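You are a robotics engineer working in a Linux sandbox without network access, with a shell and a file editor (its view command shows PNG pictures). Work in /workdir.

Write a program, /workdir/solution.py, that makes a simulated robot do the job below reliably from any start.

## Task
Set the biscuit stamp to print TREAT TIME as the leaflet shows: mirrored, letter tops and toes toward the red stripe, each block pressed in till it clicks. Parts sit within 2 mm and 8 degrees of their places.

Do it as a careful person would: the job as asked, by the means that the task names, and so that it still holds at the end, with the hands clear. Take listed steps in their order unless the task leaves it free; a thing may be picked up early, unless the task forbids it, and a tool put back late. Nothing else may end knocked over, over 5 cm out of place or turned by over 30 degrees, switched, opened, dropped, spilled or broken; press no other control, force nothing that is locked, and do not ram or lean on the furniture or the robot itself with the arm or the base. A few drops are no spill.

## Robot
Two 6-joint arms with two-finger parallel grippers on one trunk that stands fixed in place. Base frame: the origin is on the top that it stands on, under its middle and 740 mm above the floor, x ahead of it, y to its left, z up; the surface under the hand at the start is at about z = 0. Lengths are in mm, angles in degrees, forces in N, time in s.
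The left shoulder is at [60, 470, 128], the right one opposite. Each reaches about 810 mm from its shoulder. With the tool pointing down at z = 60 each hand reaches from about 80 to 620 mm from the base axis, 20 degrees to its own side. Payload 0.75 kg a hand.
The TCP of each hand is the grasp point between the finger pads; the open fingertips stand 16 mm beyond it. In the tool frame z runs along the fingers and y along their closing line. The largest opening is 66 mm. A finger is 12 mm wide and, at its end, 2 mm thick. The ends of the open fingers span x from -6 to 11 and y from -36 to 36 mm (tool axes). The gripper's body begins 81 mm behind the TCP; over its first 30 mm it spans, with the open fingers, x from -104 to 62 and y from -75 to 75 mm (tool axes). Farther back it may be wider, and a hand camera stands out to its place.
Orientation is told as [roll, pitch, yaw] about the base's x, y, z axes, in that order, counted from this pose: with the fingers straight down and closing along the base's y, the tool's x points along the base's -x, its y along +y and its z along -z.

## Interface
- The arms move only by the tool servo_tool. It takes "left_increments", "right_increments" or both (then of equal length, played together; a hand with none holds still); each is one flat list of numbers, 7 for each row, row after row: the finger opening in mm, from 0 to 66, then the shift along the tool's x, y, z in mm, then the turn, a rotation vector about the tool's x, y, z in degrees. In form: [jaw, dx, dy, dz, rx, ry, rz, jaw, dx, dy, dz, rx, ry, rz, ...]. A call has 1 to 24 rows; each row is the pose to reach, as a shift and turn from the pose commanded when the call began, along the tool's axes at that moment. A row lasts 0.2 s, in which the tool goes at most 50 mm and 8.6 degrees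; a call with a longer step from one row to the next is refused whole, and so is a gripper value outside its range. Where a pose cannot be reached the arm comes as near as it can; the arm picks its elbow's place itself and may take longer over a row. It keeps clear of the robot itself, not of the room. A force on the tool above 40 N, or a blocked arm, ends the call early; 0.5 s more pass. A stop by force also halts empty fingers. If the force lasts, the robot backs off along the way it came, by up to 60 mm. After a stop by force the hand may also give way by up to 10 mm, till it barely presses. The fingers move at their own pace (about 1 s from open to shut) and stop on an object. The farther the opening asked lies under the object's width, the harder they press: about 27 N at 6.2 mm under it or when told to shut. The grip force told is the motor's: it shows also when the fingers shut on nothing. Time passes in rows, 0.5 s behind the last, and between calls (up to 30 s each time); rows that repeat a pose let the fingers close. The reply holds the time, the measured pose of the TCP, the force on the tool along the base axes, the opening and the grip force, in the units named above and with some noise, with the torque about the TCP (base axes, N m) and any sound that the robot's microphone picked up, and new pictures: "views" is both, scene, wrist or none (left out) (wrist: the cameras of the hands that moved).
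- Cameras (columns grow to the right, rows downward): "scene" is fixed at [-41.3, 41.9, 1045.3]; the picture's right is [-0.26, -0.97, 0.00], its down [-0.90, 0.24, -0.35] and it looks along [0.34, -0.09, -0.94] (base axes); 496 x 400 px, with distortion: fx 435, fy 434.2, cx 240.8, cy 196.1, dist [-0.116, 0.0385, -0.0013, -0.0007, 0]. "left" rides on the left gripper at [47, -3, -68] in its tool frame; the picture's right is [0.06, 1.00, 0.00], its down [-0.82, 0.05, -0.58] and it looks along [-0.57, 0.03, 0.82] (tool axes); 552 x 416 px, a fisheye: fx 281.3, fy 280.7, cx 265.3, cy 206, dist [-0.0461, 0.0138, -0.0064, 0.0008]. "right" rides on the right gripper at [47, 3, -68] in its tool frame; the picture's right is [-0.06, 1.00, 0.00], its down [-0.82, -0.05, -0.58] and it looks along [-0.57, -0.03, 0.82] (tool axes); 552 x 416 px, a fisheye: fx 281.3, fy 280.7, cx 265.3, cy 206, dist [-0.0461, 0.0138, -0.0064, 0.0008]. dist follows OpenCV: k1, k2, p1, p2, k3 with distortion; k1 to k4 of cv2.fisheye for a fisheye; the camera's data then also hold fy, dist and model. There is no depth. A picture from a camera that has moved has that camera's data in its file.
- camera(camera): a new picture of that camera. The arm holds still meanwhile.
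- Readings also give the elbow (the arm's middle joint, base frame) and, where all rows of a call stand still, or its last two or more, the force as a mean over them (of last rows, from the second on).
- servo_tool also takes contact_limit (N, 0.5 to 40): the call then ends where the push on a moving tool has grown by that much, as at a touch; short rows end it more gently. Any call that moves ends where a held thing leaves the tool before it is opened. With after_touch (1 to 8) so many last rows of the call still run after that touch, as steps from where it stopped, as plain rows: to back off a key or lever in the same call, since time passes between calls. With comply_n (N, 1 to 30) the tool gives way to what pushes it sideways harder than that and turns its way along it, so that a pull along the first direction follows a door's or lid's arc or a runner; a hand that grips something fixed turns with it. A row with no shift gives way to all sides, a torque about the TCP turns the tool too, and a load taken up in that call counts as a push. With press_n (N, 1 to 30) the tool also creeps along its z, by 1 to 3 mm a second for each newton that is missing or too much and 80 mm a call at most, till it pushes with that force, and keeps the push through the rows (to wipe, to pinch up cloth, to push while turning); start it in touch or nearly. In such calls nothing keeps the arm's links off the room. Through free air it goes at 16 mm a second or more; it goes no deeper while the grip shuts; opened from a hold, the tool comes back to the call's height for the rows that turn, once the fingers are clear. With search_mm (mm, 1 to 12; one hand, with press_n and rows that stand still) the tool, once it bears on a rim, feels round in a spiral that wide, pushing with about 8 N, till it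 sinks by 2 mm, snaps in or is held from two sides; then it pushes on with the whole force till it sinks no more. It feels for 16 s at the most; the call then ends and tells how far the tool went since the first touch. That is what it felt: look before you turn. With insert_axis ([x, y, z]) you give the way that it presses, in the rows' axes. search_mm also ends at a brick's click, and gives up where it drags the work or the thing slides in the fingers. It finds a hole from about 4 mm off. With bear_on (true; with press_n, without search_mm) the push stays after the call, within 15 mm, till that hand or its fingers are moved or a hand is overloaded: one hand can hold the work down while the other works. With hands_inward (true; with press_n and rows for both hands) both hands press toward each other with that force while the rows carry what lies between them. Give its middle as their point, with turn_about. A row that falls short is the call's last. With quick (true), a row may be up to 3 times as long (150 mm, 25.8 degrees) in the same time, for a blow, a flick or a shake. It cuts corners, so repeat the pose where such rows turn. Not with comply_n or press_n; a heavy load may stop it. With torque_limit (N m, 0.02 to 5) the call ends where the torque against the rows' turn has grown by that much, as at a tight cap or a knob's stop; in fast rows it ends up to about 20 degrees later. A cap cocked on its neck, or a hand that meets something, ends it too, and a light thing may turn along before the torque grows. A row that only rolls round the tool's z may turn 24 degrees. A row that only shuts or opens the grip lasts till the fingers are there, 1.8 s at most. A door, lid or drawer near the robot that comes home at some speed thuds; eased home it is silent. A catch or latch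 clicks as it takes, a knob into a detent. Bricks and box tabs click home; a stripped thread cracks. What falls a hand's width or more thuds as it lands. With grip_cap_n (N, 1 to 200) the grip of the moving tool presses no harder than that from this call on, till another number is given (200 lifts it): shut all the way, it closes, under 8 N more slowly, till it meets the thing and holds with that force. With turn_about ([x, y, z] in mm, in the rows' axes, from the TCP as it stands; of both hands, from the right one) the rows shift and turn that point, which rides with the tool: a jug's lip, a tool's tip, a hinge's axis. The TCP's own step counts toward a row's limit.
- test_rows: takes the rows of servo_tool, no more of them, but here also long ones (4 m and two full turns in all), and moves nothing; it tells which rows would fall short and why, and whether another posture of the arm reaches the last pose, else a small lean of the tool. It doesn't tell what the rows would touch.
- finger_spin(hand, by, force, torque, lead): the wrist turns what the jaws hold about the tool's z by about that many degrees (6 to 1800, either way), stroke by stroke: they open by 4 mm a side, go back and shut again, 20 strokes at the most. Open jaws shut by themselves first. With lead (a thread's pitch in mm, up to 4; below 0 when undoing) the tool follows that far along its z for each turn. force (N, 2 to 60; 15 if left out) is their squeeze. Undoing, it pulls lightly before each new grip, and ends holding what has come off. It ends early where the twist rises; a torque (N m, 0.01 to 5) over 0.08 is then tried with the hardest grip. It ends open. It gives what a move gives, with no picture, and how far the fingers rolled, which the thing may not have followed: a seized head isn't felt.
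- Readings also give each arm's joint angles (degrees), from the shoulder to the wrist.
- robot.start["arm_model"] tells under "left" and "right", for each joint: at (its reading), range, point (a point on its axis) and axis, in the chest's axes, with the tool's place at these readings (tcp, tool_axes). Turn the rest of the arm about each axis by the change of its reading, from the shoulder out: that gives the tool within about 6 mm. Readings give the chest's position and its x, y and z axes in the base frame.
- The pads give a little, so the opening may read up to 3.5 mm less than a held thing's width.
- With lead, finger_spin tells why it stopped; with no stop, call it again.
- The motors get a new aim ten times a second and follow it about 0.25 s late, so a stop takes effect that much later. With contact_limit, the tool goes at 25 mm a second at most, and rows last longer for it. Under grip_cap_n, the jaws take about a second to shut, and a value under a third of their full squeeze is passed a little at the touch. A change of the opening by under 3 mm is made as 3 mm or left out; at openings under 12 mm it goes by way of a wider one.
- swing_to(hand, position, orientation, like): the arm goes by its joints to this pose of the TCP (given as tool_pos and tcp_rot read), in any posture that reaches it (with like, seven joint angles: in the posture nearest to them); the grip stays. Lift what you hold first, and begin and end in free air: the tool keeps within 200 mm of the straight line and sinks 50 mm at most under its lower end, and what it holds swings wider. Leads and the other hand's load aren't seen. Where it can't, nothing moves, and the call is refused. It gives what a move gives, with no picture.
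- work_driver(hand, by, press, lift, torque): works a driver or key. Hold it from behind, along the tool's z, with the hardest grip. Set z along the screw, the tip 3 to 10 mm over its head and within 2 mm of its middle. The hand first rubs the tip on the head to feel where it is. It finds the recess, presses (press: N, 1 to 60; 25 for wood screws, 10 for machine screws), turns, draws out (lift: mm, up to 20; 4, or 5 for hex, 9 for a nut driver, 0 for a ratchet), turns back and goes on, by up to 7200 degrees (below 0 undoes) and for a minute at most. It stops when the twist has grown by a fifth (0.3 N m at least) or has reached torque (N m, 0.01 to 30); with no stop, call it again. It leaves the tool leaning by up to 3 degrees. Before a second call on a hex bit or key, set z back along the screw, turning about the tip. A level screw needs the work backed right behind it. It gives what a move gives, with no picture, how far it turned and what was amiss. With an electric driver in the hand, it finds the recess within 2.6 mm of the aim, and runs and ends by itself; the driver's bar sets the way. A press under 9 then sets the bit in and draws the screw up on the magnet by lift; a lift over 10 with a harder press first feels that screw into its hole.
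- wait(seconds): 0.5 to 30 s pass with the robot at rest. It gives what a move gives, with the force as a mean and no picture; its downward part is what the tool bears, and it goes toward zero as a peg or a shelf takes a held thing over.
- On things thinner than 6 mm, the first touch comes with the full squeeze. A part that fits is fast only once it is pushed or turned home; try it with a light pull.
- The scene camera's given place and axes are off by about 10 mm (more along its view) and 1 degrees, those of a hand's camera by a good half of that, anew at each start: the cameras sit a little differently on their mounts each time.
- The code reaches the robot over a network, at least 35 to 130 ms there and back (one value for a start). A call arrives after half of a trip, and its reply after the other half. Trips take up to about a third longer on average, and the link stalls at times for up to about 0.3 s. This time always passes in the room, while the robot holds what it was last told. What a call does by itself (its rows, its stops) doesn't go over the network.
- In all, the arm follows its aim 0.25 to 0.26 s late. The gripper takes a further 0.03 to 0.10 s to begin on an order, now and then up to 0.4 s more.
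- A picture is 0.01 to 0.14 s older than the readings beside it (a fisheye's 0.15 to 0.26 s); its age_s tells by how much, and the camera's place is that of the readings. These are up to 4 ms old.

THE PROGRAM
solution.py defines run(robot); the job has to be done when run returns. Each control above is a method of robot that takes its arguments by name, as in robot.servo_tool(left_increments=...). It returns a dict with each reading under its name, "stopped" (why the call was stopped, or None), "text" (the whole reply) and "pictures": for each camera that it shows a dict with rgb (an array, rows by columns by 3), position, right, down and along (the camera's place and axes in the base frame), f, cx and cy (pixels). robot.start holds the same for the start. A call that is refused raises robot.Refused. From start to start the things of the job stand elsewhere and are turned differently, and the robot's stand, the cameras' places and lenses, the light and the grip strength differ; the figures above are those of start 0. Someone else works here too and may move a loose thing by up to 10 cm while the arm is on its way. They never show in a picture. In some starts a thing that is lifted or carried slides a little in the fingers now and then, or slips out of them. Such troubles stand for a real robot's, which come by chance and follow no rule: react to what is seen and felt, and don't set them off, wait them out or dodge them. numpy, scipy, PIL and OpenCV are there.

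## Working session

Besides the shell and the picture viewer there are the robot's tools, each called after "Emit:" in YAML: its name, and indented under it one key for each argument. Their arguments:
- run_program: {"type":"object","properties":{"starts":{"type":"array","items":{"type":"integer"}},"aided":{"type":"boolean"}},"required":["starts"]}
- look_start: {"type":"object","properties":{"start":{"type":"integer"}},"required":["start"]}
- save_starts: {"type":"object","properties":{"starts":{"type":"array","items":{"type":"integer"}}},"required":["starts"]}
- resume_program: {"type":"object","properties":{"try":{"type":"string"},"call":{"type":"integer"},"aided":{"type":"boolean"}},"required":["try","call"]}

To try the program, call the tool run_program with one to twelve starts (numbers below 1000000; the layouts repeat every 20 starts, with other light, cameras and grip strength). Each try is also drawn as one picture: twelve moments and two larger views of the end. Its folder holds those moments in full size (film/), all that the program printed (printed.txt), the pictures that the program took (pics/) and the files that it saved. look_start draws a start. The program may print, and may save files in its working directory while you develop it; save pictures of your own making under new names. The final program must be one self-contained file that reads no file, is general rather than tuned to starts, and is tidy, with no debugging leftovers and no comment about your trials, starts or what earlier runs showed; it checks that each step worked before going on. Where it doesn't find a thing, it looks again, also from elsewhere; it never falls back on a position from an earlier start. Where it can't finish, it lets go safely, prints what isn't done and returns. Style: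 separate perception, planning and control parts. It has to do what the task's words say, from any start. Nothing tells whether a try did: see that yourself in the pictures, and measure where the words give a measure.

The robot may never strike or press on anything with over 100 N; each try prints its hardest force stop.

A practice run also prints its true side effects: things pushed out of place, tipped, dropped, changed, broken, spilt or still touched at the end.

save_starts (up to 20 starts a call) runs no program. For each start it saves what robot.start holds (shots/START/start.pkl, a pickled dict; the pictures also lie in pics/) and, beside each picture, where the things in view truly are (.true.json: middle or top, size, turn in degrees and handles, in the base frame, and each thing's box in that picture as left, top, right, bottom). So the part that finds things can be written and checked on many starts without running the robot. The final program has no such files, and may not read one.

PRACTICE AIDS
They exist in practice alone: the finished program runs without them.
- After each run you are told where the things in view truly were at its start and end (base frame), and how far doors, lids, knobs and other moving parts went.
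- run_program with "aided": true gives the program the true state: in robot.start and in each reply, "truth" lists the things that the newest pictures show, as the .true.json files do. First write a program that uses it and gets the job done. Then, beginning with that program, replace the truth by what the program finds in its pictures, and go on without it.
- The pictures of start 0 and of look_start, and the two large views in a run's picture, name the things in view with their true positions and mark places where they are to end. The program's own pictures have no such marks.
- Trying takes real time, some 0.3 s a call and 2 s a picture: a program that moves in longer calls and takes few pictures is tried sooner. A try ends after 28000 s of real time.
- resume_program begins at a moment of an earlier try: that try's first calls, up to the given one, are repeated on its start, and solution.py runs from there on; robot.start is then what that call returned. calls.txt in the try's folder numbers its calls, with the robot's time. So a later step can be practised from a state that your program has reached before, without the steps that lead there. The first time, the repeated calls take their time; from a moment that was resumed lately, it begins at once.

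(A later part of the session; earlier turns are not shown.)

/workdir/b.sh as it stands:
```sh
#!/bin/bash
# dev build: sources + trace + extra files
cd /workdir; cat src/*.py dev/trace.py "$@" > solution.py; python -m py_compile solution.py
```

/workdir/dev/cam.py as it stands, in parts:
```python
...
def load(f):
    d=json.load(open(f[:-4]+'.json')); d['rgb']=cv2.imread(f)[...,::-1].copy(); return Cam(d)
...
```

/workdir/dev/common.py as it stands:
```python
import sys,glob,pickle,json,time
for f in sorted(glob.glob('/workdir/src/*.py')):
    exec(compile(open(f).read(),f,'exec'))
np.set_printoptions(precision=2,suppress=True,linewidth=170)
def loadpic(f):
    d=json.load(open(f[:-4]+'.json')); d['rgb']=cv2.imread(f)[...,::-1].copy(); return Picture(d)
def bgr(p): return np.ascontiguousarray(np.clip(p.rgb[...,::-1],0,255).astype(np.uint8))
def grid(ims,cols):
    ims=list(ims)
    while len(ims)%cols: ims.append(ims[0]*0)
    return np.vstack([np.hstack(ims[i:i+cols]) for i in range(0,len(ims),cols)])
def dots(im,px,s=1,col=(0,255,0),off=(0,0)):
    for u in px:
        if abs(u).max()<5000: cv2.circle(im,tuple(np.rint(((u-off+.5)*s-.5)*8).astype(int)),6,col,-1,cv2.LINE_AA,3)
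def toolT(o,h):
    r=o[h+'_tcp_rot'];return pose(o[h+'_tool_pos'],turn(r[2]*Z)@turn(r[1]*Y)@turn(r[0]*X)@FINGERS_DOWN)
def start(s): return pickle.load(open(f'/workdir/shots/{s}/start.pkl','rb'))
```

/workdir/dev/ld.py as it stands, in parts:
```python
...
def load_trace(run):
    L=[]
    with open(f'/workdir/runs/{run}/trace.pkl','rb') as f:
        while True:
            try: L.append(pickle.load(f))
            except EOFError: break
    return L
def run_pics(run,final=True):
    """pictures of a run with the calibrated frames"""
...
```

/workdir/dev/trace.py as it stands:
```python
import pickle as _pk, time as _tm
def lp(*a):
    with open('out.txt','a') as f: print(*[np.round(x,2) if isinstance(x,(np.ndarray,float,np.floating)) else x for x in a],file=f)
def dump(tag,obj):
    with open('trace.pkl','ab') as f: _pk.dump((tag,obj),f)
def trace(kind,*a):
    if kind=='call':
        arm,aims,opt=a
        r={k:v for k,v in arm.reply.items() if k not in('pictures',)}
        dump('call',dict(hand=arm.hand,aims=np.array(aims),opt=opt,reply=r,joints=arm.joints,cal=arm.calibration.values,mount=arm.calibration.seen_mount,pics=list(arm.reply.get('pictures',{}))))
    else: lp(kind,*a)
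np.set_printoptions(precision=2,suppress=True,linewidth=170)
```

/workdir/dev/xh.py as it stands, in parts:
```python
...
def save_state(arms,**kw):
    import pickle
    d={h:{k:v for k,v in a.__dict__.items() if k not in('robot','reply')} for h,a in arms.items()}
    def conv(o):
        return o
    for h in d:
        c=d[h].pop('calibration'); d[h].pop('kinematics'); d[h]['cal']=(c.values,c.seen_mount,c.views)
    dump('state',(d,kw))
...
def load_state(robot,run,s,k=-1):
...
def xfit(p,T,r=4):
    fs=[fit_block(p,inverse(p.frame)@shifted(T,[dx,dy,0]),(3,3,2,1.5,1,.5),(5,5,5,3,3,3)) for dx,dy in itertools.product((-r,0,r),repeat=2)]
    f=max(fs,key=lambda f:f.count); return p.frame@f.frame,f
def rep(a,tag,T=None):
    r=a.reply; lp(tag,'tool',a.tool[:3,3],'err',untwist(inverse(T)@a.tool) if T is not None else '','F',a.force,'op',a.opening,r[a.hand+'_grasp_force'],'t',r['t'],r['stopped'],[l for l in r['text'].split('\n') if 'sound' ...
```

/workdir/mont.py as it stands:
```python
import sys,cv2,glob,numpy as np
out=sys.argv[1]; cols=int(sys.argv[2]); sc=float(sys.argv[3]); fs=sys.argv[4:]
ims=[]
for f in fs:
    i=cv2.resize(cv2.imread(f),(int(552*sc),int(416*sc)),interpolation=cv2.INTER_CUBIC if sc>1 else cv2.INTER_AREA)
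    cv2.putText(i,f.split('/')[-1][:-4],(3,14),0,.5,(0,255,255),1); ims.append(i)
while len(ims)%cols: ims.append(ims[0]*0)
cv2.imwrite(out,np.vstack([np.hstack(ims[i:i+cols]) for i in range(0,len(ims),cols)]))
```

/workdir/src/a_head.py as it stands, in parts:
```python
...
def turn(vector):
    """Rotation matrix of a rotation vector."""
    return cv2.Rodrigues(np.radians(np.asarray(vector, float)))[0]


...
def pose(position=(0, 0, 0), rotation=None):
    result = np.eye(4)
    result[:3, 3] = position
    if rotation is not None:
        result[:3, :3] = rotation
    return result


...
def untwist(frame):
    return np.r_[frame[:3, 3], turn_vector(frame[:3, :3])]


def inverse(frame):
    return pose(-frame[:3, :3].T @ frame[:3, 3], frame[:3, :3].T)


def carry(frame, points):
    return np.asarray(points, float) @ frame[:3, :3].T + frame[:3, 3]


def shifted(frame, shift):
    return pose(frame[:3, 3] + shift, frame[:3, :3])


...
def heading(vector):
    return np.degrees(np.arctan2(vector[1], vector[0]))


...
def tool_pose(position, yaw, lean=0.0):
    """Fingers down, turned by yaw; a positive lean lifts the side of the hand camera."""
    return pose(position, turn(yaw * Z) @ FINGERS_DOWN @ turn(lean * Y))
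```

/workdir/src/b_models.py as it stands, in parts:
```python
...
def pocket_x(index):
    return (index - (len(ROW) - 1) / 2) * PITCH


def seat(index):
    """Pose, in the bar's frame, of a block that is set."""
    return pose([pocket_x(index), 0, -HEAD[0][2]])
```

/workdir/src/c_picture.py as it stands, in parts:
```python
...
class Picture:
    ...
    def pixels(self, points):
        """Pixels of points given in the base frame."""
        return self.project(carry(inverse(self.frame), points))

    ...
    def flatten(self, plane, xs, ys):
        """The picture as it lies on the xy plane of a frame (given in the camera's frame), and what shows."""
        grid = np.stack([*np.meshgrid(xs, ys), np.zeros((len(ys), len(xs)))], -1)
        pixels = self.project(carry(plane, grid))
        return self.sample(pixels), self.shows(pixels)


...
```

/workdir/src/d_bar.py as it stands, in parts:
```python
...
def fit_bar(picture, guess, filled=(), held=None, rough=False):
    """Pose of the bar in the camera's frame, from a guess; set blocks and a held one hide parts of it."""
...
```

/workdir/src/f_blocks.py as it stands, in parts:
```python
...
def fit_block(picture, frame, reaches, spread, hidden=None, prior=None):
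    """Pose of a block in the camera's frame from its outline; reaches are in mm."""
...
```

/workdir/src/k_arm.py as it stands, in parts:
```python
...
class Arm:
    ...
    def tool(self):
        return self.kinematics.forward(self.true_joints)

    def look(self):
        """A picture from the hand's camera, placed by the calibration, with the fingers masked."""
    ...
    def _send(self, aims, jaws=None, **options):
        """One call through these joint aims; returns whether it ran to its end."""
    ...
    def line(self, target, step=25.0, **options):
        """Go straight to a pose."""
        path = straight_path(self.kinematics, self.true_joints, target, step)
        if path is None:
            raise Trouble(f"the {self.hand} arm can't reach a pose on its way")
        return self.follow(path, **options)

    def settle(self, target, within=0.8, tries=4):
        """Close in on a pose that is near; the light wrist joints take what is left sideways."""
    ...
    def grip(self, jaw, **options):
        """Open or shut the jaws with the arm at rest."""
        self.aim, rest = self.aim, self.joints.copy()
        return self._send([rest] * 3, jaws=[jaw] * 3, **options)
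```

View /workdir/v/m.png

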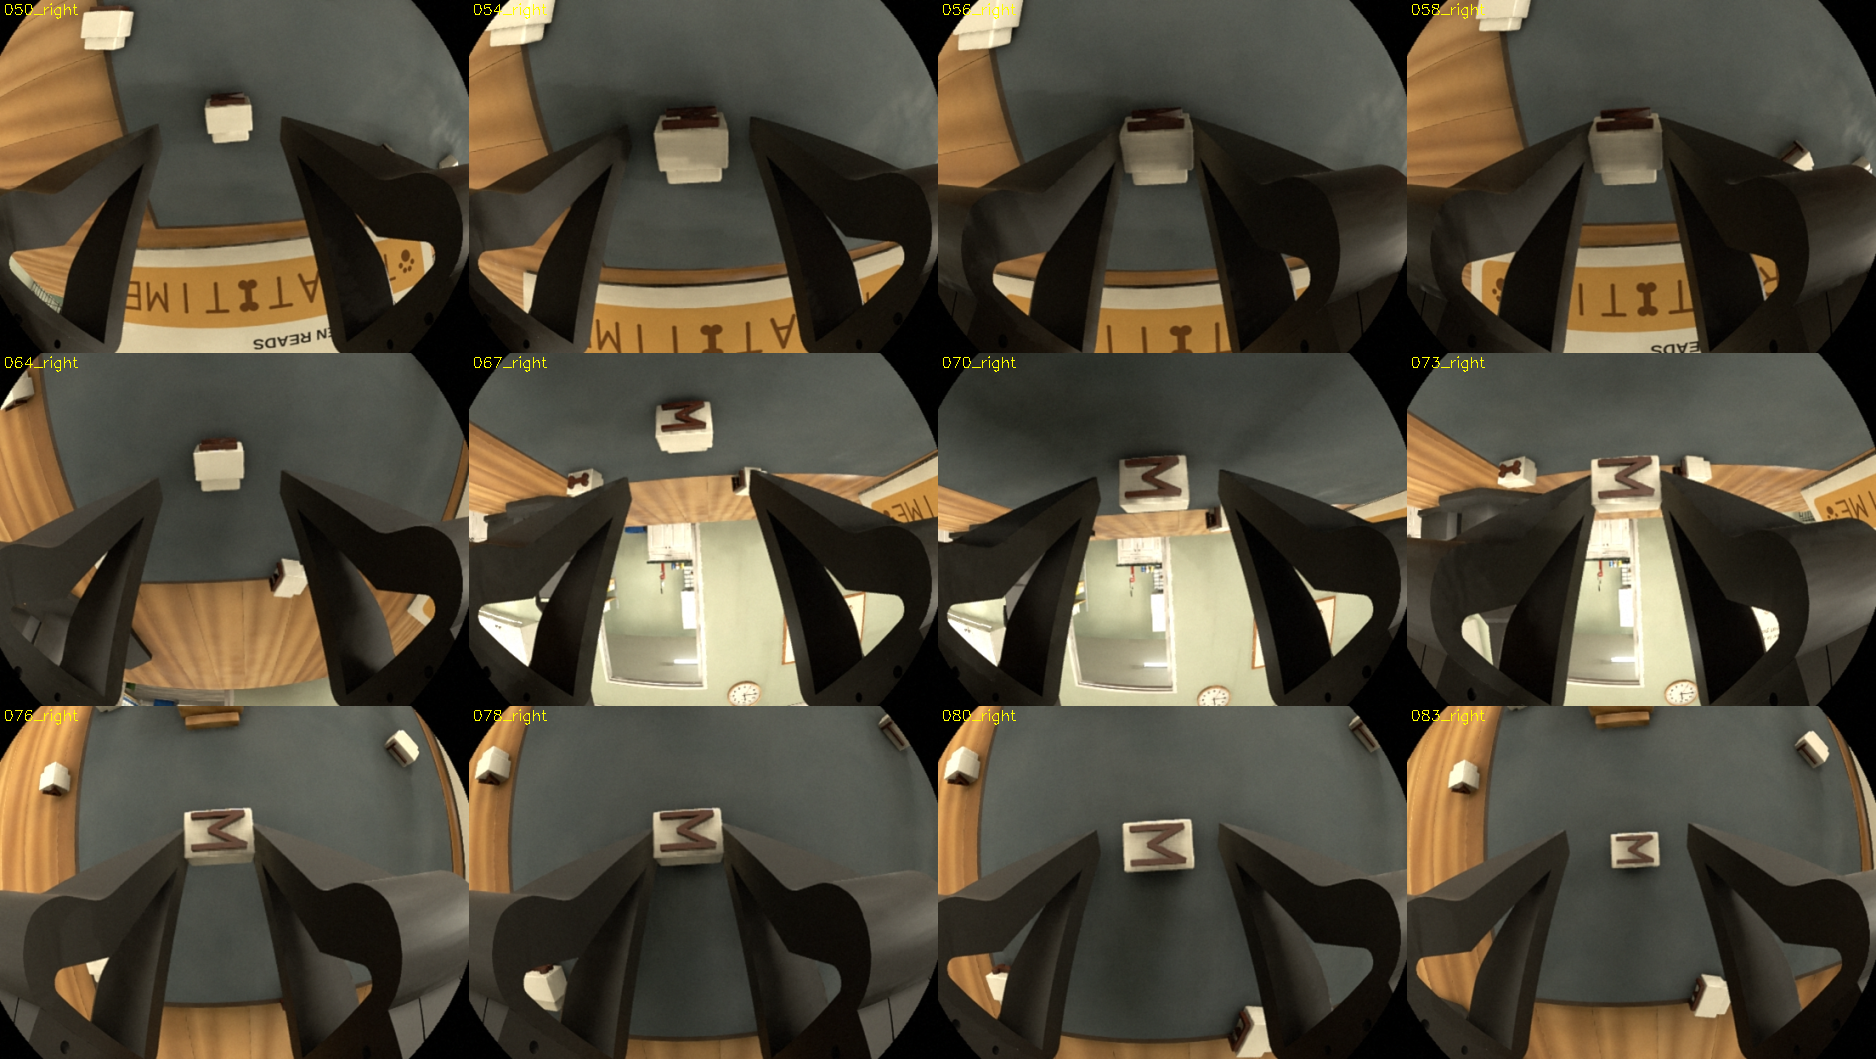

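```bash
cd /workdir && tail -3 runs/007_start0/calls.txt; cat > dev/e6.py <<'EOF'
def run(robot):
    arms,kw=load_state(robot,'007_start0',0); bar=kw['bar']; a=arms['right']; B=kw['B']
    B=pose([*B[:2,3],26.8],turn(heading(B[:3,0])*Z))
    G=pose([3.5,0,12.5])
    T=tool_pose(B[:3,3],heading(B[:3,0])+180)@inverse(G)
    a.line(shifted(T,[0,0,60]),step=40); a.line(shifted(T,[0,0,30])); p=a.look(); W,f=xfit(p,B,2); lp('B',untwist(W),f.support)
    B=pose([*W[:2,3],26.8],turn(heading(W[:3,0])*Z)); T=tool_pose(B[:3,3],heading(B[:3,0])+180)@inverse(G)
    a.line(T,step=8); a.settle(T); rep(a,'at',T); a.grip(0); rep(a,'grip'); H=inverse(a.tool)@B
    a.line(shifted(T,[0,0,60])); p=a.look(); W,f=xfit(p,a.tool@H,2); H=inverse(a.tool)@W; lp('H',untwist(H),f.support)
    k=7
    def measure():
        p=a.look(); f=fit_block(p,inverse(p.frame)@a.tool@H,(1.5,1,.5),(2,2,2,3,3,3)); fb=fit_bar(p,inverse(p.frame)@bar,held=f.frame)
        rel=inverse(fb.frame@seat(k))@f.frame
        lp('rel',untwist(rel),'bar',untwist(inverse(bar)@p.frame@fb.frame),f.support,fb.support,'H',untwist(inverse(H)@inverse(a.tool)@p.frame@f.frame))
        return inverse(a.tool)@p.frame@f.frame,p.frame@fb.frame
    T=bar@seat(k)@pose([0,0,30])@inverse(H); a.line(T); H,b2=measure()
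    b2=pose(carry(b2,[pocket_x(k),0,0]),bar[:3,:3])@pose([0,0,7.5])
    T=b2@pose([0,0,11])@inverse(H); a.line(T,step=8); a.settle(T,0.5); rep(a,'above',T); measure()
    save_state(arms,bar=bar,H=H,b2=b2)
    a._send([a.joints]*2,press_n=20,search_mm=3); rep(a,'search'); lp(a.reply['text']); measure()
    a._send([a.joints]*8,press_n=30); rep(a,'press'); lp(a.reply['text']); measure()
    a.grip(40); a.line(shifted(a.tool,[0,0,30])); a.look()
EOF
./b.sh dev/xh.py dev/e6.py
```

```text
64 107.3 s servo_tool
65 108.6 s servo_tool
66 109.4 s servo_tool
```

Emit:
resume_program:
  try: "007_start0"
  call: 66
  aided: true

```text
start 0: the program ran to its end; ended at 147 s after 22 calls; force stops 0; side effects: none; picture: runs/008_start0/film.png
truly, at the start (base frame, mm): type block middle [446.0, -52.0, 21.0], turned -149.0 degrees; type block middle [403.0, 10.0, 21.0], turned 113.0 degrees; type block middle [394.0, -268.0, 21.0], turned 1.0 degrees; type block middle [367.0, 103.0, 21.0], turned 33.0 degrees; type block middle [180.0, 254.0, 21.0], turned 111.0 degrees; type block middle [200.0, -301.0, 21.0], turned -86.0 degrees; type block middle [201.0, -91.0, 21.0], turned -170.0 degrees; type block middle [150.0, -158.0, 12.0], turned -176.0 degrees; type block middle [330.0, -329.0, 21.0], turned -27.0 degrees; type block middle [418.0, 92.0, 21.0], turned 159.0 degrees; type block middle [434.0, -153.0, 21.0], turned 45.0 degrees; type block middle [344.0, -29.0, 21.0], turned 177.0 degrees; stamp bar middle [283.0, -20.0, 28.0], turned -90.0 degrees; stamp parts board middle [335.0, -20.0, 10.0], turned -90.0 degrees; stamp leaflet middle [625.0, -243.0, 133.0], turned -88.0 degrees; carton leaflet middle [681.0, 310.0, 133.0],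 turned 90.0 degrees
truly, at the end (base frame, mm): type block middle [446.0, -52.0, 21.0], turned -149.0 degrees; type block middle [403.0, 10.0, 21.0], turned 113.0 degrees; type block middle [284.0, -46.0, 49.0], turned -90.0 degrees; type block middle [367.0, 103.0, 21.0], turned 33.0 degrees; type block middle [180.0, 254.0, 21.0], turned 111.0 degrees; type block middle [200.0, -301.0, 21.0], turned -86.0 degrees; type block middle [201.0, -91.0, 21.0], turned -170.0 degrees; type block middle [150.0, -158.0, 12.0], turned -176.0 degrees; type block middle [330.0, -329.0, 21.0], turned -27.0 degrees; type block middle [418.0, 92.0, 21.0], turned 159.0 degrees; type block middle [434.0, -153.0, 21.0], turned 45.0 degrees; type block middle [344.0, -29.0, 21.0], turned 177.0 degrees; stamp bar middle [284.0, -19.0, 28.0], turned -90.0 degrees; stamp parts board middle [335.0, -20.0, 10.0], turned -90.0 degrees; stamp leaflet middle [625.0, -243.0, 133.0], turned -88.0 degrees
```

```bash
cd /workdir && cat runs/008_start0/out.txt | grep -v '^left\|^chest'; python mont.py v/m.png 4 0.85 $(ls runs/008_start0/pics/*_right.png | tail -7); cat runs/008_start0/calls.txt | tail -12
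```

```text
B [ 290.74 -231.01   27.15   -0.95   -1.37  -90.14] 0.94
at tool [ 290.6  -227.     38.57] err [-0.5   0.15  0.73 -0.04 -0.1   0.01] F [0.9 0.6 2.6] op 45.9 0.0 t 120.8 None []
grip tool [ 290.57 -227.     38.68] err  F [-1.8 -0.9 -0.9] op 22.8 26.9 t 122.0 None []
H [   3.38    0.1    17.25 -179.12   -0.1   -10.4 ] 0.81
rel [ 0.35  1.63 24.72 -0.94 -1.54  0.42] bar [ 0.13  0.29 -0.03 -0.01 -0.01  0.01] 0.74 0.97 H [-0.37  0.29 -1.08 -1.37 -0.93  0.2 ]
above tool [285.09 -38.58  79.53] err [-0.1   0.29 -0.18 -0.26  0.07  0.12] F [ 0.4  2.8 -0.6] op 22.8 27.1 t 131.8 None []
rel [ 0.34 -0.36 11.95  0.36  0.53 -0.45] bar [-0.03  0.09  0.02 -0.04  0.04  0.  ] 0.77 0.99 H [ 0.32 -0.22  0.81  0.55  0.62 -0.3 ]
search tool [285.54 -37.12  63.31] err  F [-2.1 -2.9  1.9] op 22.8 26.4 t 139.8 stopped in row 2 (right hand): it sank and bears again, or is held from two sides; the commanded pose is now the measured one []
t: 139.8
right_tool_pos: [288.3, -46.2, 63.9]
right_tcp_rot: [-1.5, 7.0, 89.8]
right_force: [-2.1, -2.9, 1.9]
right_mean force: [-0.81, -0.69, 9.21]
right_moment: [0.24, -0.01, 0.0]
right_opening: 22.8
right_grasp_force: 26.4
right_joint angles: [63.5, 32.9, 0.0, 73.6, -4.5, 79.1, -25.4]
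right_elbow: [155.0, -279.1, 348.1]
right joints allow a turn about the tool's z of: [200.0, -150.0]
the right tool went since the first touch: [0.4, 2.0, -5.6]
stopped in row 2 (right hand): it sank and bears again, or is held from two sides; the commanded pose is now the measured one
rel [-2.34 -0.61 -6.81 -0.57  0.77 -0.24] bar [-0.39  0.34  0.1  -0.47  0.08 -0.  ] 0.74 0.99 H [-0.87 -0.86 -1.72 -1.4  -0.35 -0.27]
press tool [285.43 -37.73  61.38] err  F [-6.2 -7.5 32.4] op 23.1 27.1 t 142.9 None ['heard: snap']
t: 142.9
right_tool_pos: [288.3, -46.6, 61.8]
right_tcp_rot: [-2.2, 5.6, 89.9]
right_force: [-6.2, -7.5, 32.4]
right_mean force: [-3.51, -5.88, 25.25]
right_moment: [-0.35, 0.46, -0.07]
right_opening: 23.1
right_grasp_force: 27.1
right_joint angles: [63.5, 31.8, 0.0, 75.9, -4.6, 76.4, -25.3]
right_elbow: [153.0, -283.0, 352.1]
right joints allow a turn about the tool's z of: [200.0, -150.0]
heard: snap
rel [ -3.02  -0.83 -11.71   0.66   2.31  -0.3 ] bar [-0.9   0.57  0.17 -0.53  0.1   0.03] 0.73 0.98 H [-1.78 -1.25 -4.4  -1.02 -0.24 -0.41]
77 128.8 s servo_tool
78 129.8 s servo_tool
79 130.8 s servo_tool
80 131.8 s servo_tool
81 132.6 s servo_tool
82 139.8 s servo_tool
83 140.6 s servo_tool
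84 142.9 s servo_tool
85 143.7 s servo_tool
86 144.9 s servo_tool
87 146.1 s servo_tool
88 146.9 s servo_tool
```

View /workdir/v/m.png

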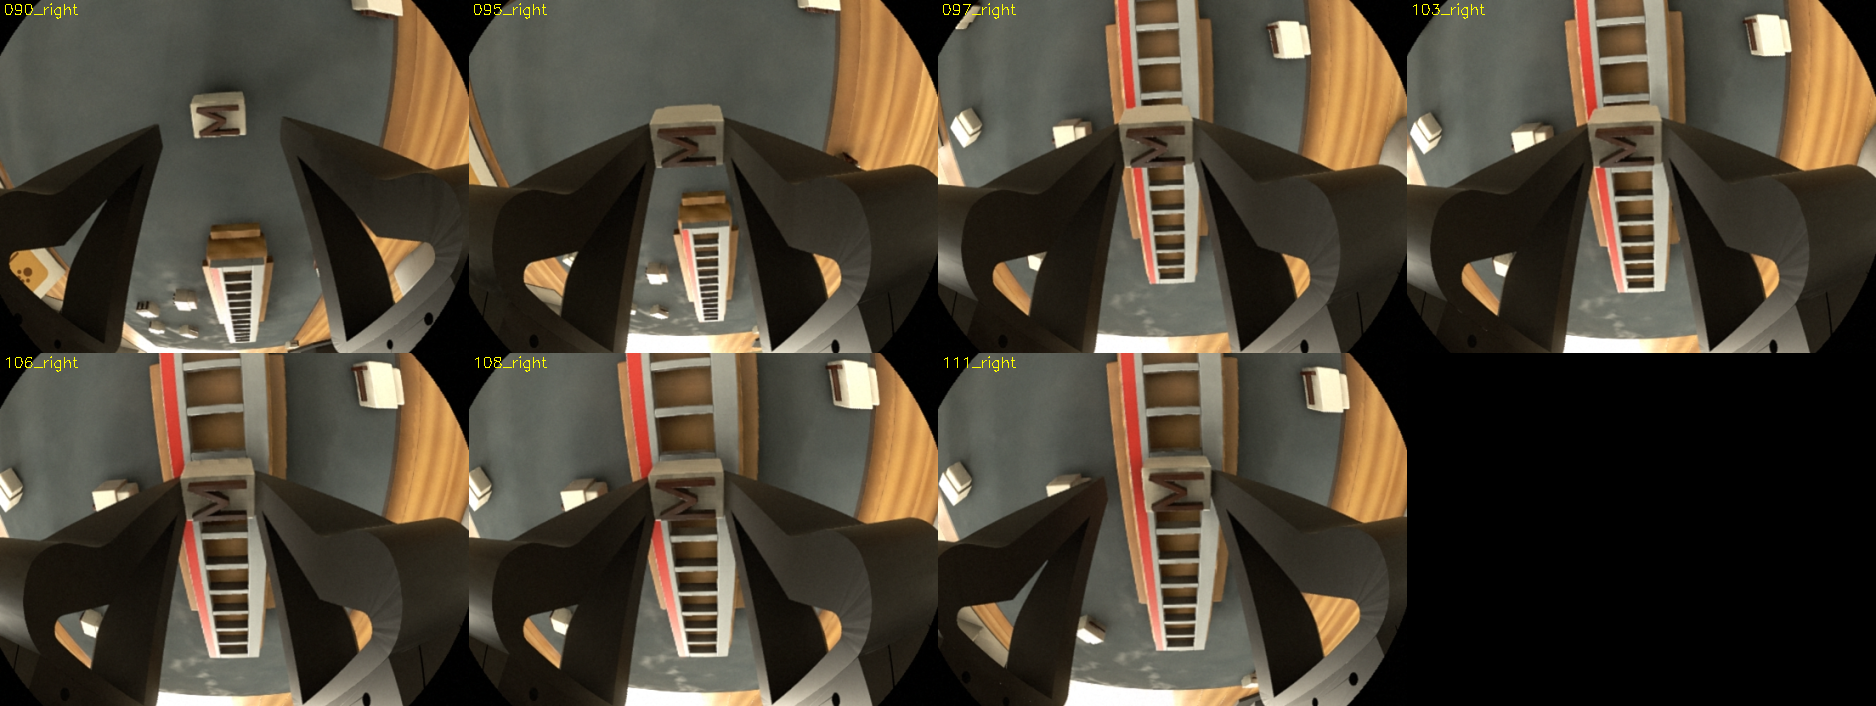

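```bash
cd /workdir && cat > dev/t15.py <<'EOF'
exec(open('/workdir/dev/ld.py').read())
ims=[]
for s in range(20):
    th=json.load(open(f'shots/{s}/pics/000_scene.true.json'))['things']
    bar=[t for t in th if t['name']=='stamp bar'][0]['centre']; B=np.array([t['centre'] for t in th if t['name']=='type block'])
    row=[s,bar[:2],len(B)]
    for t in th:
        if 'leaflet' in t['name']:
            c=np.array(t['centre']);row+=[t['name'][:5],(c-bar)[:2],t['size'],t['yaw']]
        elif t['name'] not in('type block','stamp bar','stamp parts board'): row+=[t['name']]
    print(*row,'blk x',(B-bar)[:,0].min(),(B-bar)[:,0].max(),'y',(B-bar)[:,1].min(),(B-bar)[:,1].max())
p=[p for p in run_pics('006_start0') if p.name=='128_right'][0]
im=cv2.resize(bgr(p),None,fx=2,fy=2)
L=pose([625+2,-243+4,0],turn(2*Z))
for th,col in((20,(0,255,0)),(27,(0,0,255))):
    for y in(-210,210):
        pts=[[-96.5+z*np.tan(np.radians(th)),y,z] for z in np.linspace(0,265,30)]; dots(im,p.pixels(carry(L,pts)),2,col)
p=loadpic('shots/0/pics/000_scene.png');im2=cv2.resize(bgr(p),None,fx=2.08,fy=2.08)
for th,col in((20,(0,255,0)),(27,(0,0,255))):
    for y in(-210,210):
        pts=[[-96.5+z*np.tan(np.radians(th)),y,z] for z in np.linspace(0,265,30)]; dots(im2,p.pixels(carry(L,pts)),2.08,col)
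cv2.imwrite('v/a.png',np.hstack([im,im2]))
st=start(0)['arm_model']['right'];print(st)
EOF
python dev/t15.py
```

```text
0 [283.0, -20.0] 12 stamp [ 342. -223.] [420.0, 193.0, 265.0] -88.0 carto [398. 330.] [420.0, 193.0, 265.0] 90.0 blk x -133.0 163.0 y -309.0 274.0
1 [233.0, -70.0] 12 stamp [ 335. -117.] [420.0, 193.0, 265.0] -90.0 blk x -91.0 170.0 y -275.0 232.0
2 [233.0, 30.0] 12 stamp [ 378. -116.] [420.0, 193.0, 265.0] -96.0 carto [398. 330.] [420.0, 193.0, 265.0] 90.0 blk x -149.0 168.0 y -312.0 199.0
3 [283.0, -20.0] 12 stamp [ 376. -120.] [420.0, 193.0, 265.0] -83.0 carto [398. 330.] [420.0, 193.0, 265.0] 90.0 blk x -130.0 171.0 y -306.0 217.0
4 [233.0, -70.0] 12 stamp [ 339. -112.] [420.0, 193.0, 265.0] -94.0 carto [398. 330.] [420.0, 193.0, 265.0] 90.0 blk x -127.0 186.0 y -303.0 207.0
5 [233.0, 30.0] 12 stamp [ 379. -123.] [420.0, 193.0, 265.0] -91.0 carto [398. 330.] [420.0, 193.0, 265.0] 90.0 blk x -99.0 173.0 y -286.0 142.0
6 [183.0, 30.0] 12 stamp [ 385. -142.] [420.0, 193.0, 265.0] -93.0 carto [398. 330.] [420.0, 193.0, 265.0] 90.0 blk x -102.0 181.0 y -311.0 313.0
7 [233.0, -70.0] 12 stamp [ 327. -109.] [420.0, 193.0, 265.0] -89.0 carto [398. 330.] [420.0, 193.0, 265.0] 90.0 blk x -89.0 173.0 y -313.0 300.0
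8 [183.0, 30.0] 12 stamp [ 360. -133.] [420.0, 193.0, 265.0] -95.0 carto [398. 330.] [420.0, 193.0, 265.0] 90.0 blk x -103.0 152.0 y -312.0 225.0
9 [233.0, -70.0] 12 stamp [ 345. -204.] [420.0, 193.0, 265.0] -92.0 carto [398. 330.] [420.0, 193.0, 265.0] 90.0 blk x -82.0 169.0 y -337.0 242.0
10 [283.0, 30.0] 12 stamp [ 329. -131.] [420.0, 193.0, 265.0] -90.0 carto [398. 330.] [420.0, 193.0, 265.0] 90.0 blk x -74.0 159.0 y -318.0 254.0
11 [233.0, 30.0] 12 stamp [ 372. -155.] [420.0, 193.0, 265.0] -95.0 blk x -130.0 167.0 y -289.0 188.0
12 [233.0, 30.0] 12 carto [398. 330.] [420.0, 193.0, 265.0] 90.0 stamp [ 359. -198.] [420.0, 193.0, 265.0] -97.0 blk x -108.0 180.0 y -317.0 209.0
13 [233.0, -70.0] 12 stamp [ 363. -187.] [420.0, 193.0, 265.0] -83.0 carto [398. 330.] [420.0, 193.0, 265.0] 90.0 blk x -131.0 185.0 y -299.0 243.0
14 [283.0, -20.0] 12 stamp [ 357. -180.] [420.0, 193.0, 265.0] -82.0 carto [398. 330.] [420.0, 193.0, 265.0] 90.0 blk x -92.0 139.0 y -298.0 267.0
15 [183.0, -20.0] 12 stamp [ 368. -128.] [420.0, 193.0, 265.0] -88.0 carto [398. 330.] [420.0, 193.0, 265.0] 90.0 blk x -107.0 151.0 y -305.0 190.0
16 [233.0, -70.0] 12 stamp [ 359. -159.] [420.0, 193.0, 265.0] -96.0 carto [398. 330.] [420.0, 193.0, 265.0] 90.0 blk x -75.0 175.0 y -316.0 230.0
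17 [233.0, 30.0] 12 stamp [ 364. -119.] [420.0, 193.0, 265.0] -84.0 carto [398. 330.] [420.0, 193.0, 265.0] 90.0 blk x -91.0 173.0 y -255.0 239.0
18 [183.0, -20.0] 12 stamp [ 360. -141.] [420.0, 193.0, 265.0] -92.0 carto [398. 330.] [420.0, 193.0, 265.0] 90.0 blk x -92.0 147.0 y -288.0 192.0
19 [233.0, 30.0] 12 stamp [ 358. -186.] [420.0, 193.0, 265.0] -88.0 carto [398. 330.] [420.0, 193.0, 265.0] 90.0 blk x -126.0 173.0 y -288.0 109.0
{'at': [52.64, 20.17, 0.0, 62.01, 0.04, 98.82, 52.34], 'range': [[-175.0, 175.0], [-104.0, 70.0], [0.0, 0.0], [2.0, 178.0], [-175.0, 175.0], [-105.0, 126.0], [-175.0, 175.0]], 'point': [[60.0, -470.0, -48.0], [60.0, -470.0, 0.0], [60.0, -470.0, 0.0], [156.7, -343.4, 261.1], [276.9, -185.9, 288.4], [337.0, -107.1, 302.0], [335.9, -108.5, 197.2]], 'axis': [[0.0, 0.0, 1.0], [-0.7948, 0.6069, 0.0], [0.0, 0.0, 0.0], [-0.7948, 0.6069, 0.0], [0.6012, 0.7874, 0.1362], [-0.7949, 0.6068, 0.0006], [-0.011, -0.0134, -0.9999]], 'slides': [False, False, False, False, False, False, False], 'tcp': [334.9, -109.8, 102.3], 'tool_axes': [[-0.9999, -0.0045, 0.0103], [-0.0046, 0.9999, -0.0133], [-0.0102, -0.0134, -0.9999]]}
```

View /workdir/v/a.png

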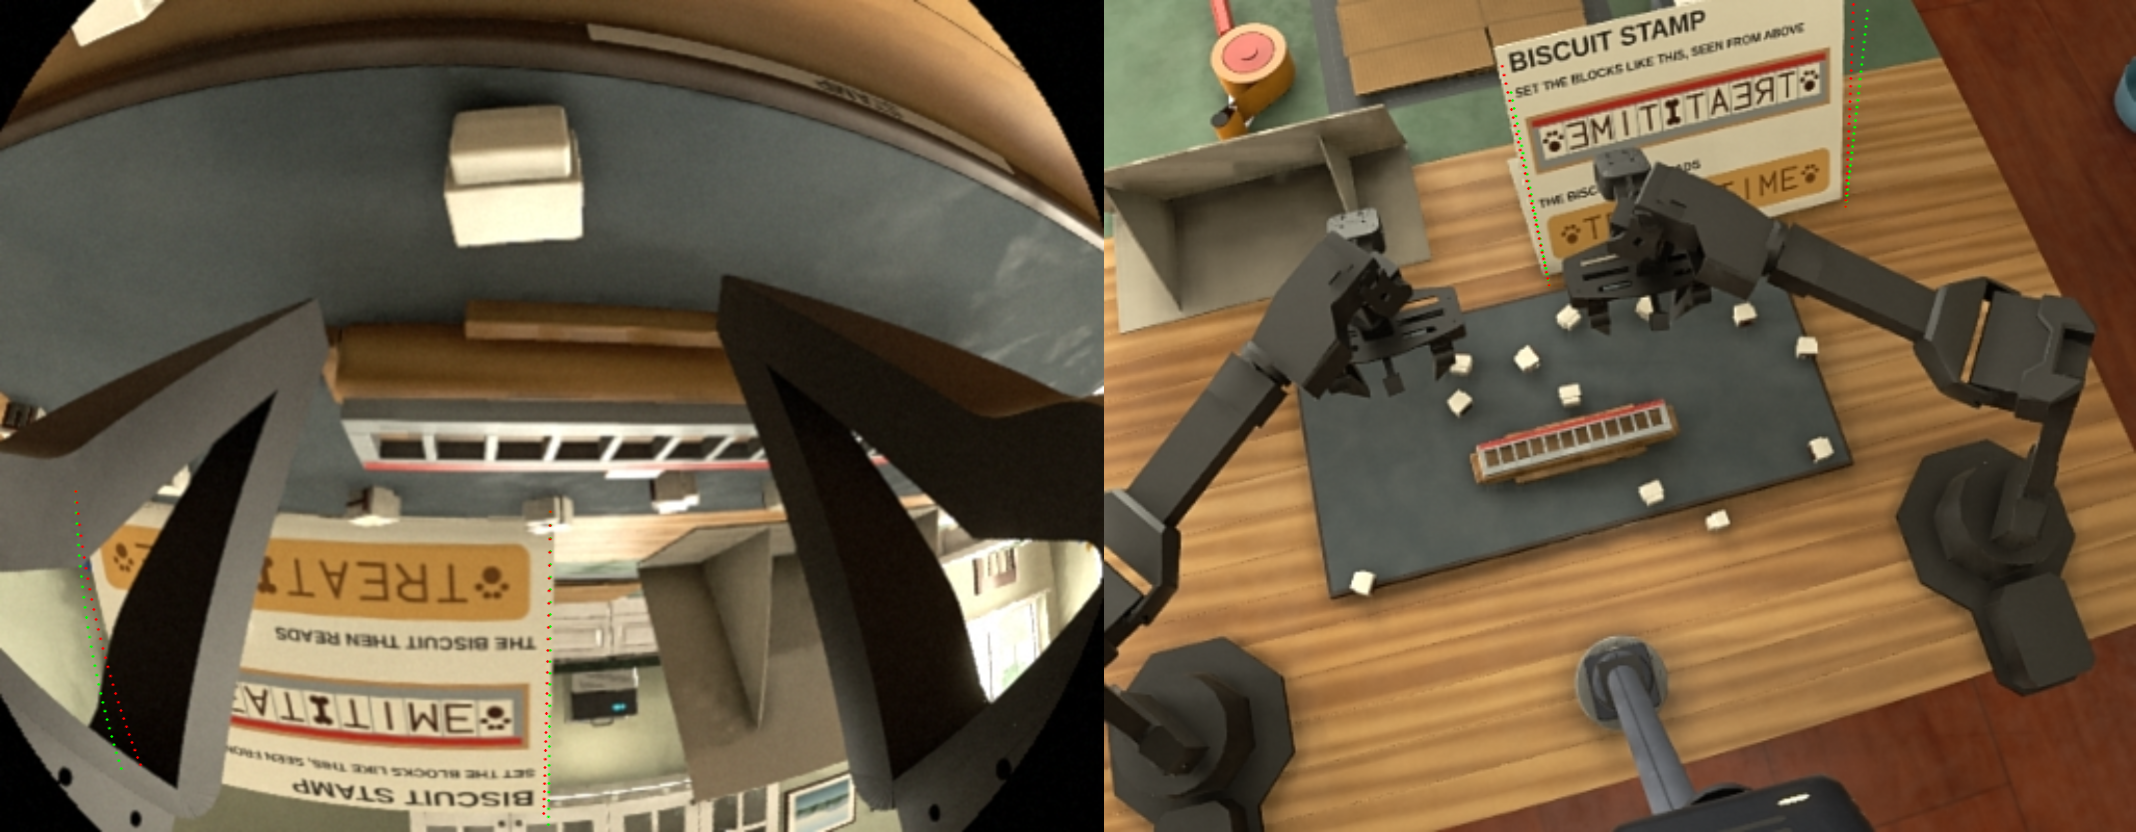

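```bash
cd /workdir && ls runs/005_start0/pics/*.png | tail -5; python mont.py v/m.png 2 1.8 $(ls runs/005_start0/pics/*_left.png | tail -2)
```

```text
runs/005_start0/pics/098_left.png
runs/005_start0/pics/100_left.png
runs/005_start0/pics/104_left.png
runs/005_start0/pics/105_scene.png
runs/005_start0/pics/107_left.png
```

View /workdir/v/m.png

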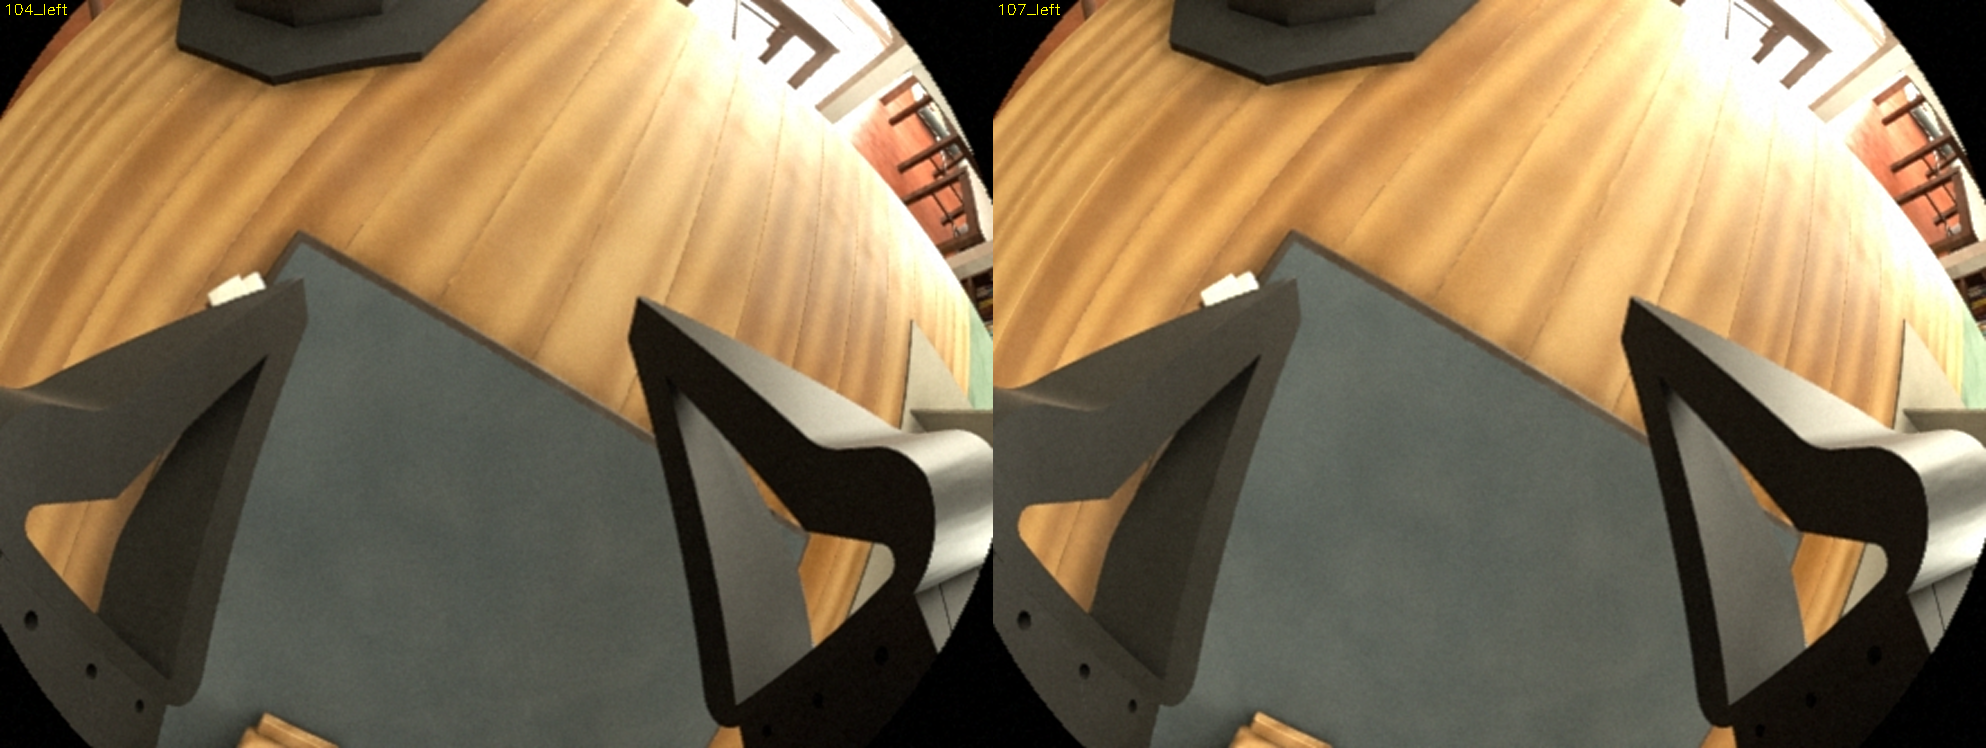

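```bash
cd /workdir && cat > dev/e7.py <<'EOF'
def run(robot):
    arms,kw=load_state(robot,'006_start0',0); bar=kw['bar']; a=arms['right']; l=arms['left']
    a.line(tool_pose([280,-130,130],0),jaw=46)
    l.line(tool_pose([280,250,200],-90)); l.line(tool_pose([280,60,270],-90,-45))
    for yaw in (0,90,-90):
        a.line(tool_pose([280,-130,130],yaw)); a.look(); p=l.look(); dump('side',(a.tool,p.frame))
EOF
./b.sh dev/xh.py dev/e7.py
```

```text
(no output)
```

Emit:
resume_program:
  try: "006_start0"
  call: 36

```text
start 0: the program ran to its end; ended at 92 s after 13 calls; force stops 0; side effects: none; picture: runs/009_start0/film.png
truly, at the start (base frame, mm): type block middle [446.0, -52.0, 21.0], turned -149.0 degrees; type block middle [403.0, 10.0, 21.0], turned 113.0 degrees; type block middle [394.0, -268.0, 21.0], turned 1.0 degrees; type block middle [367.0, 103.0, 21.0], turned 33.0 degrees; type block middle [180.0, 254.0, 21.0], turned 111.0 degrees; type block middle [200.0, -301.0, 21.0], turned -86.0 degrees; type block middle [201.0, -91.0, 21.0], turned -170.0 degrees; type block middle [150.0, -158.0, 12.0], turned -176.0 degrees; type block middle [330.0, -329.0, 21.0], turned -27.0 degrees; type block middle [418.0, 92.0, 21.0], turned 159.0 degrees; type block middle [434.0, -153.0, 21.0], turned 45.0 degrees; type block middle [344.0, -29.0, 21.0], turned 177.0 degrees; stamp bar middle [283.0, -20.0, 28.0], turned -90.0 degrees; stamp parts board middle [335.0, -20.0, 10.0], turned -90.0 degrees; stamp leaflet middle [625.0, -243.0, 133.0], turned -88.0 degrees; carton leaflet middle [681.0, 310.0, 133.0], turned 90.0 degrees
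truly, at the end (base frame, mm): type block middle [446.0, -52.0, 21.0], turned -149.0 degrees; type block middle [403.0, 10.0, 21.0], turned 113.0 degrees; type block middle [394.0, -268.0, 21.0], turned 1.0 degrees; type block middle [367.0, 103.0, 21.0], turned 33.0 degrees; type block middle [180.0, 254.0, 21.0], turned 111.0 degrees; type block middle [200.0, -301.0, 21.0], turned -86.0 degrees; type block middle [201.0, -91.0, 21.0], turned -170.0 degrees; type block middle [150.0, -158.0, 12.0], turned -176.0 degrees; type block middle [330.0, -329.0, 21.0], turned -27.0 degrees; type block middle [418.0, 92.0, 21.0], turned 159.0 degrees; type block middle [434.0, -153.0, 21.0], turned 45.0 degrees; type block middle [344.0, -29.0, 21.0], turned 177.0 degrees; stamp bar middle [283.0, -20.0, 28.0], turned -90.0 degrees; stamp parts board middle [335.0, -20.0, 10.0], turned -90.0 degrees; stamp leaflet middle [625.0, -243.0, 133.0], turned -88.0 degrees
```

```bash
cd /workdir && cat > dev/t16.py <<'EOF'
exec(open('/workdir/dev/ld.py').read())
S=[d for t,d in load_trace('009_start0') if t=='side']
fs=sorted(glob.glob('runs/009_start0/pics/*_left.png'))[-3:]
ims=[]
for f,(T,C),(u,sg) in zip(fs,S,((0,1),(1,1),(1,1))):
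    p=loadpic(f);p.frame=C
    # rectify on the tool plane
    plane=T@pose(rotation=np.c_[X,Z,-Y] if u==0 else np.c_[Y,Z,X])@pose([0,0,0])
    xs=np.arange(-130,130,.4);ys=np.arange(-260,40,.4)
    fl,_=p.flatten(inverse(C)@plane,xs,ys);im=np.ascontiguousarray((255*(np.clip(fl,0,255)/255)**.6)[...,::-1].astype(np.uint8))
    for v in range(-120,121,20): cv2.line(im,(int((v+130)/.4),0),(int((v+130)/.4),750),(0,160,0),1);cv2.putText(im,str(v),(int((v+130)/.4),12),0,.4,(0,255,255))
    for v in range(-240,40,20): cv2.line(im,(0,int((v+260)/.4)),(650,int((v+260)/.4)),(0,160,0),1);cv2.putText(im,str(v),(0,int((v+260)/.4)),0,.4,(0,255,255))
    ims.append(im)
cv2.imwrite('v/a.png',np.hstack(ims))
EOF
python dev/t16.py
```

```text
(no output)
```

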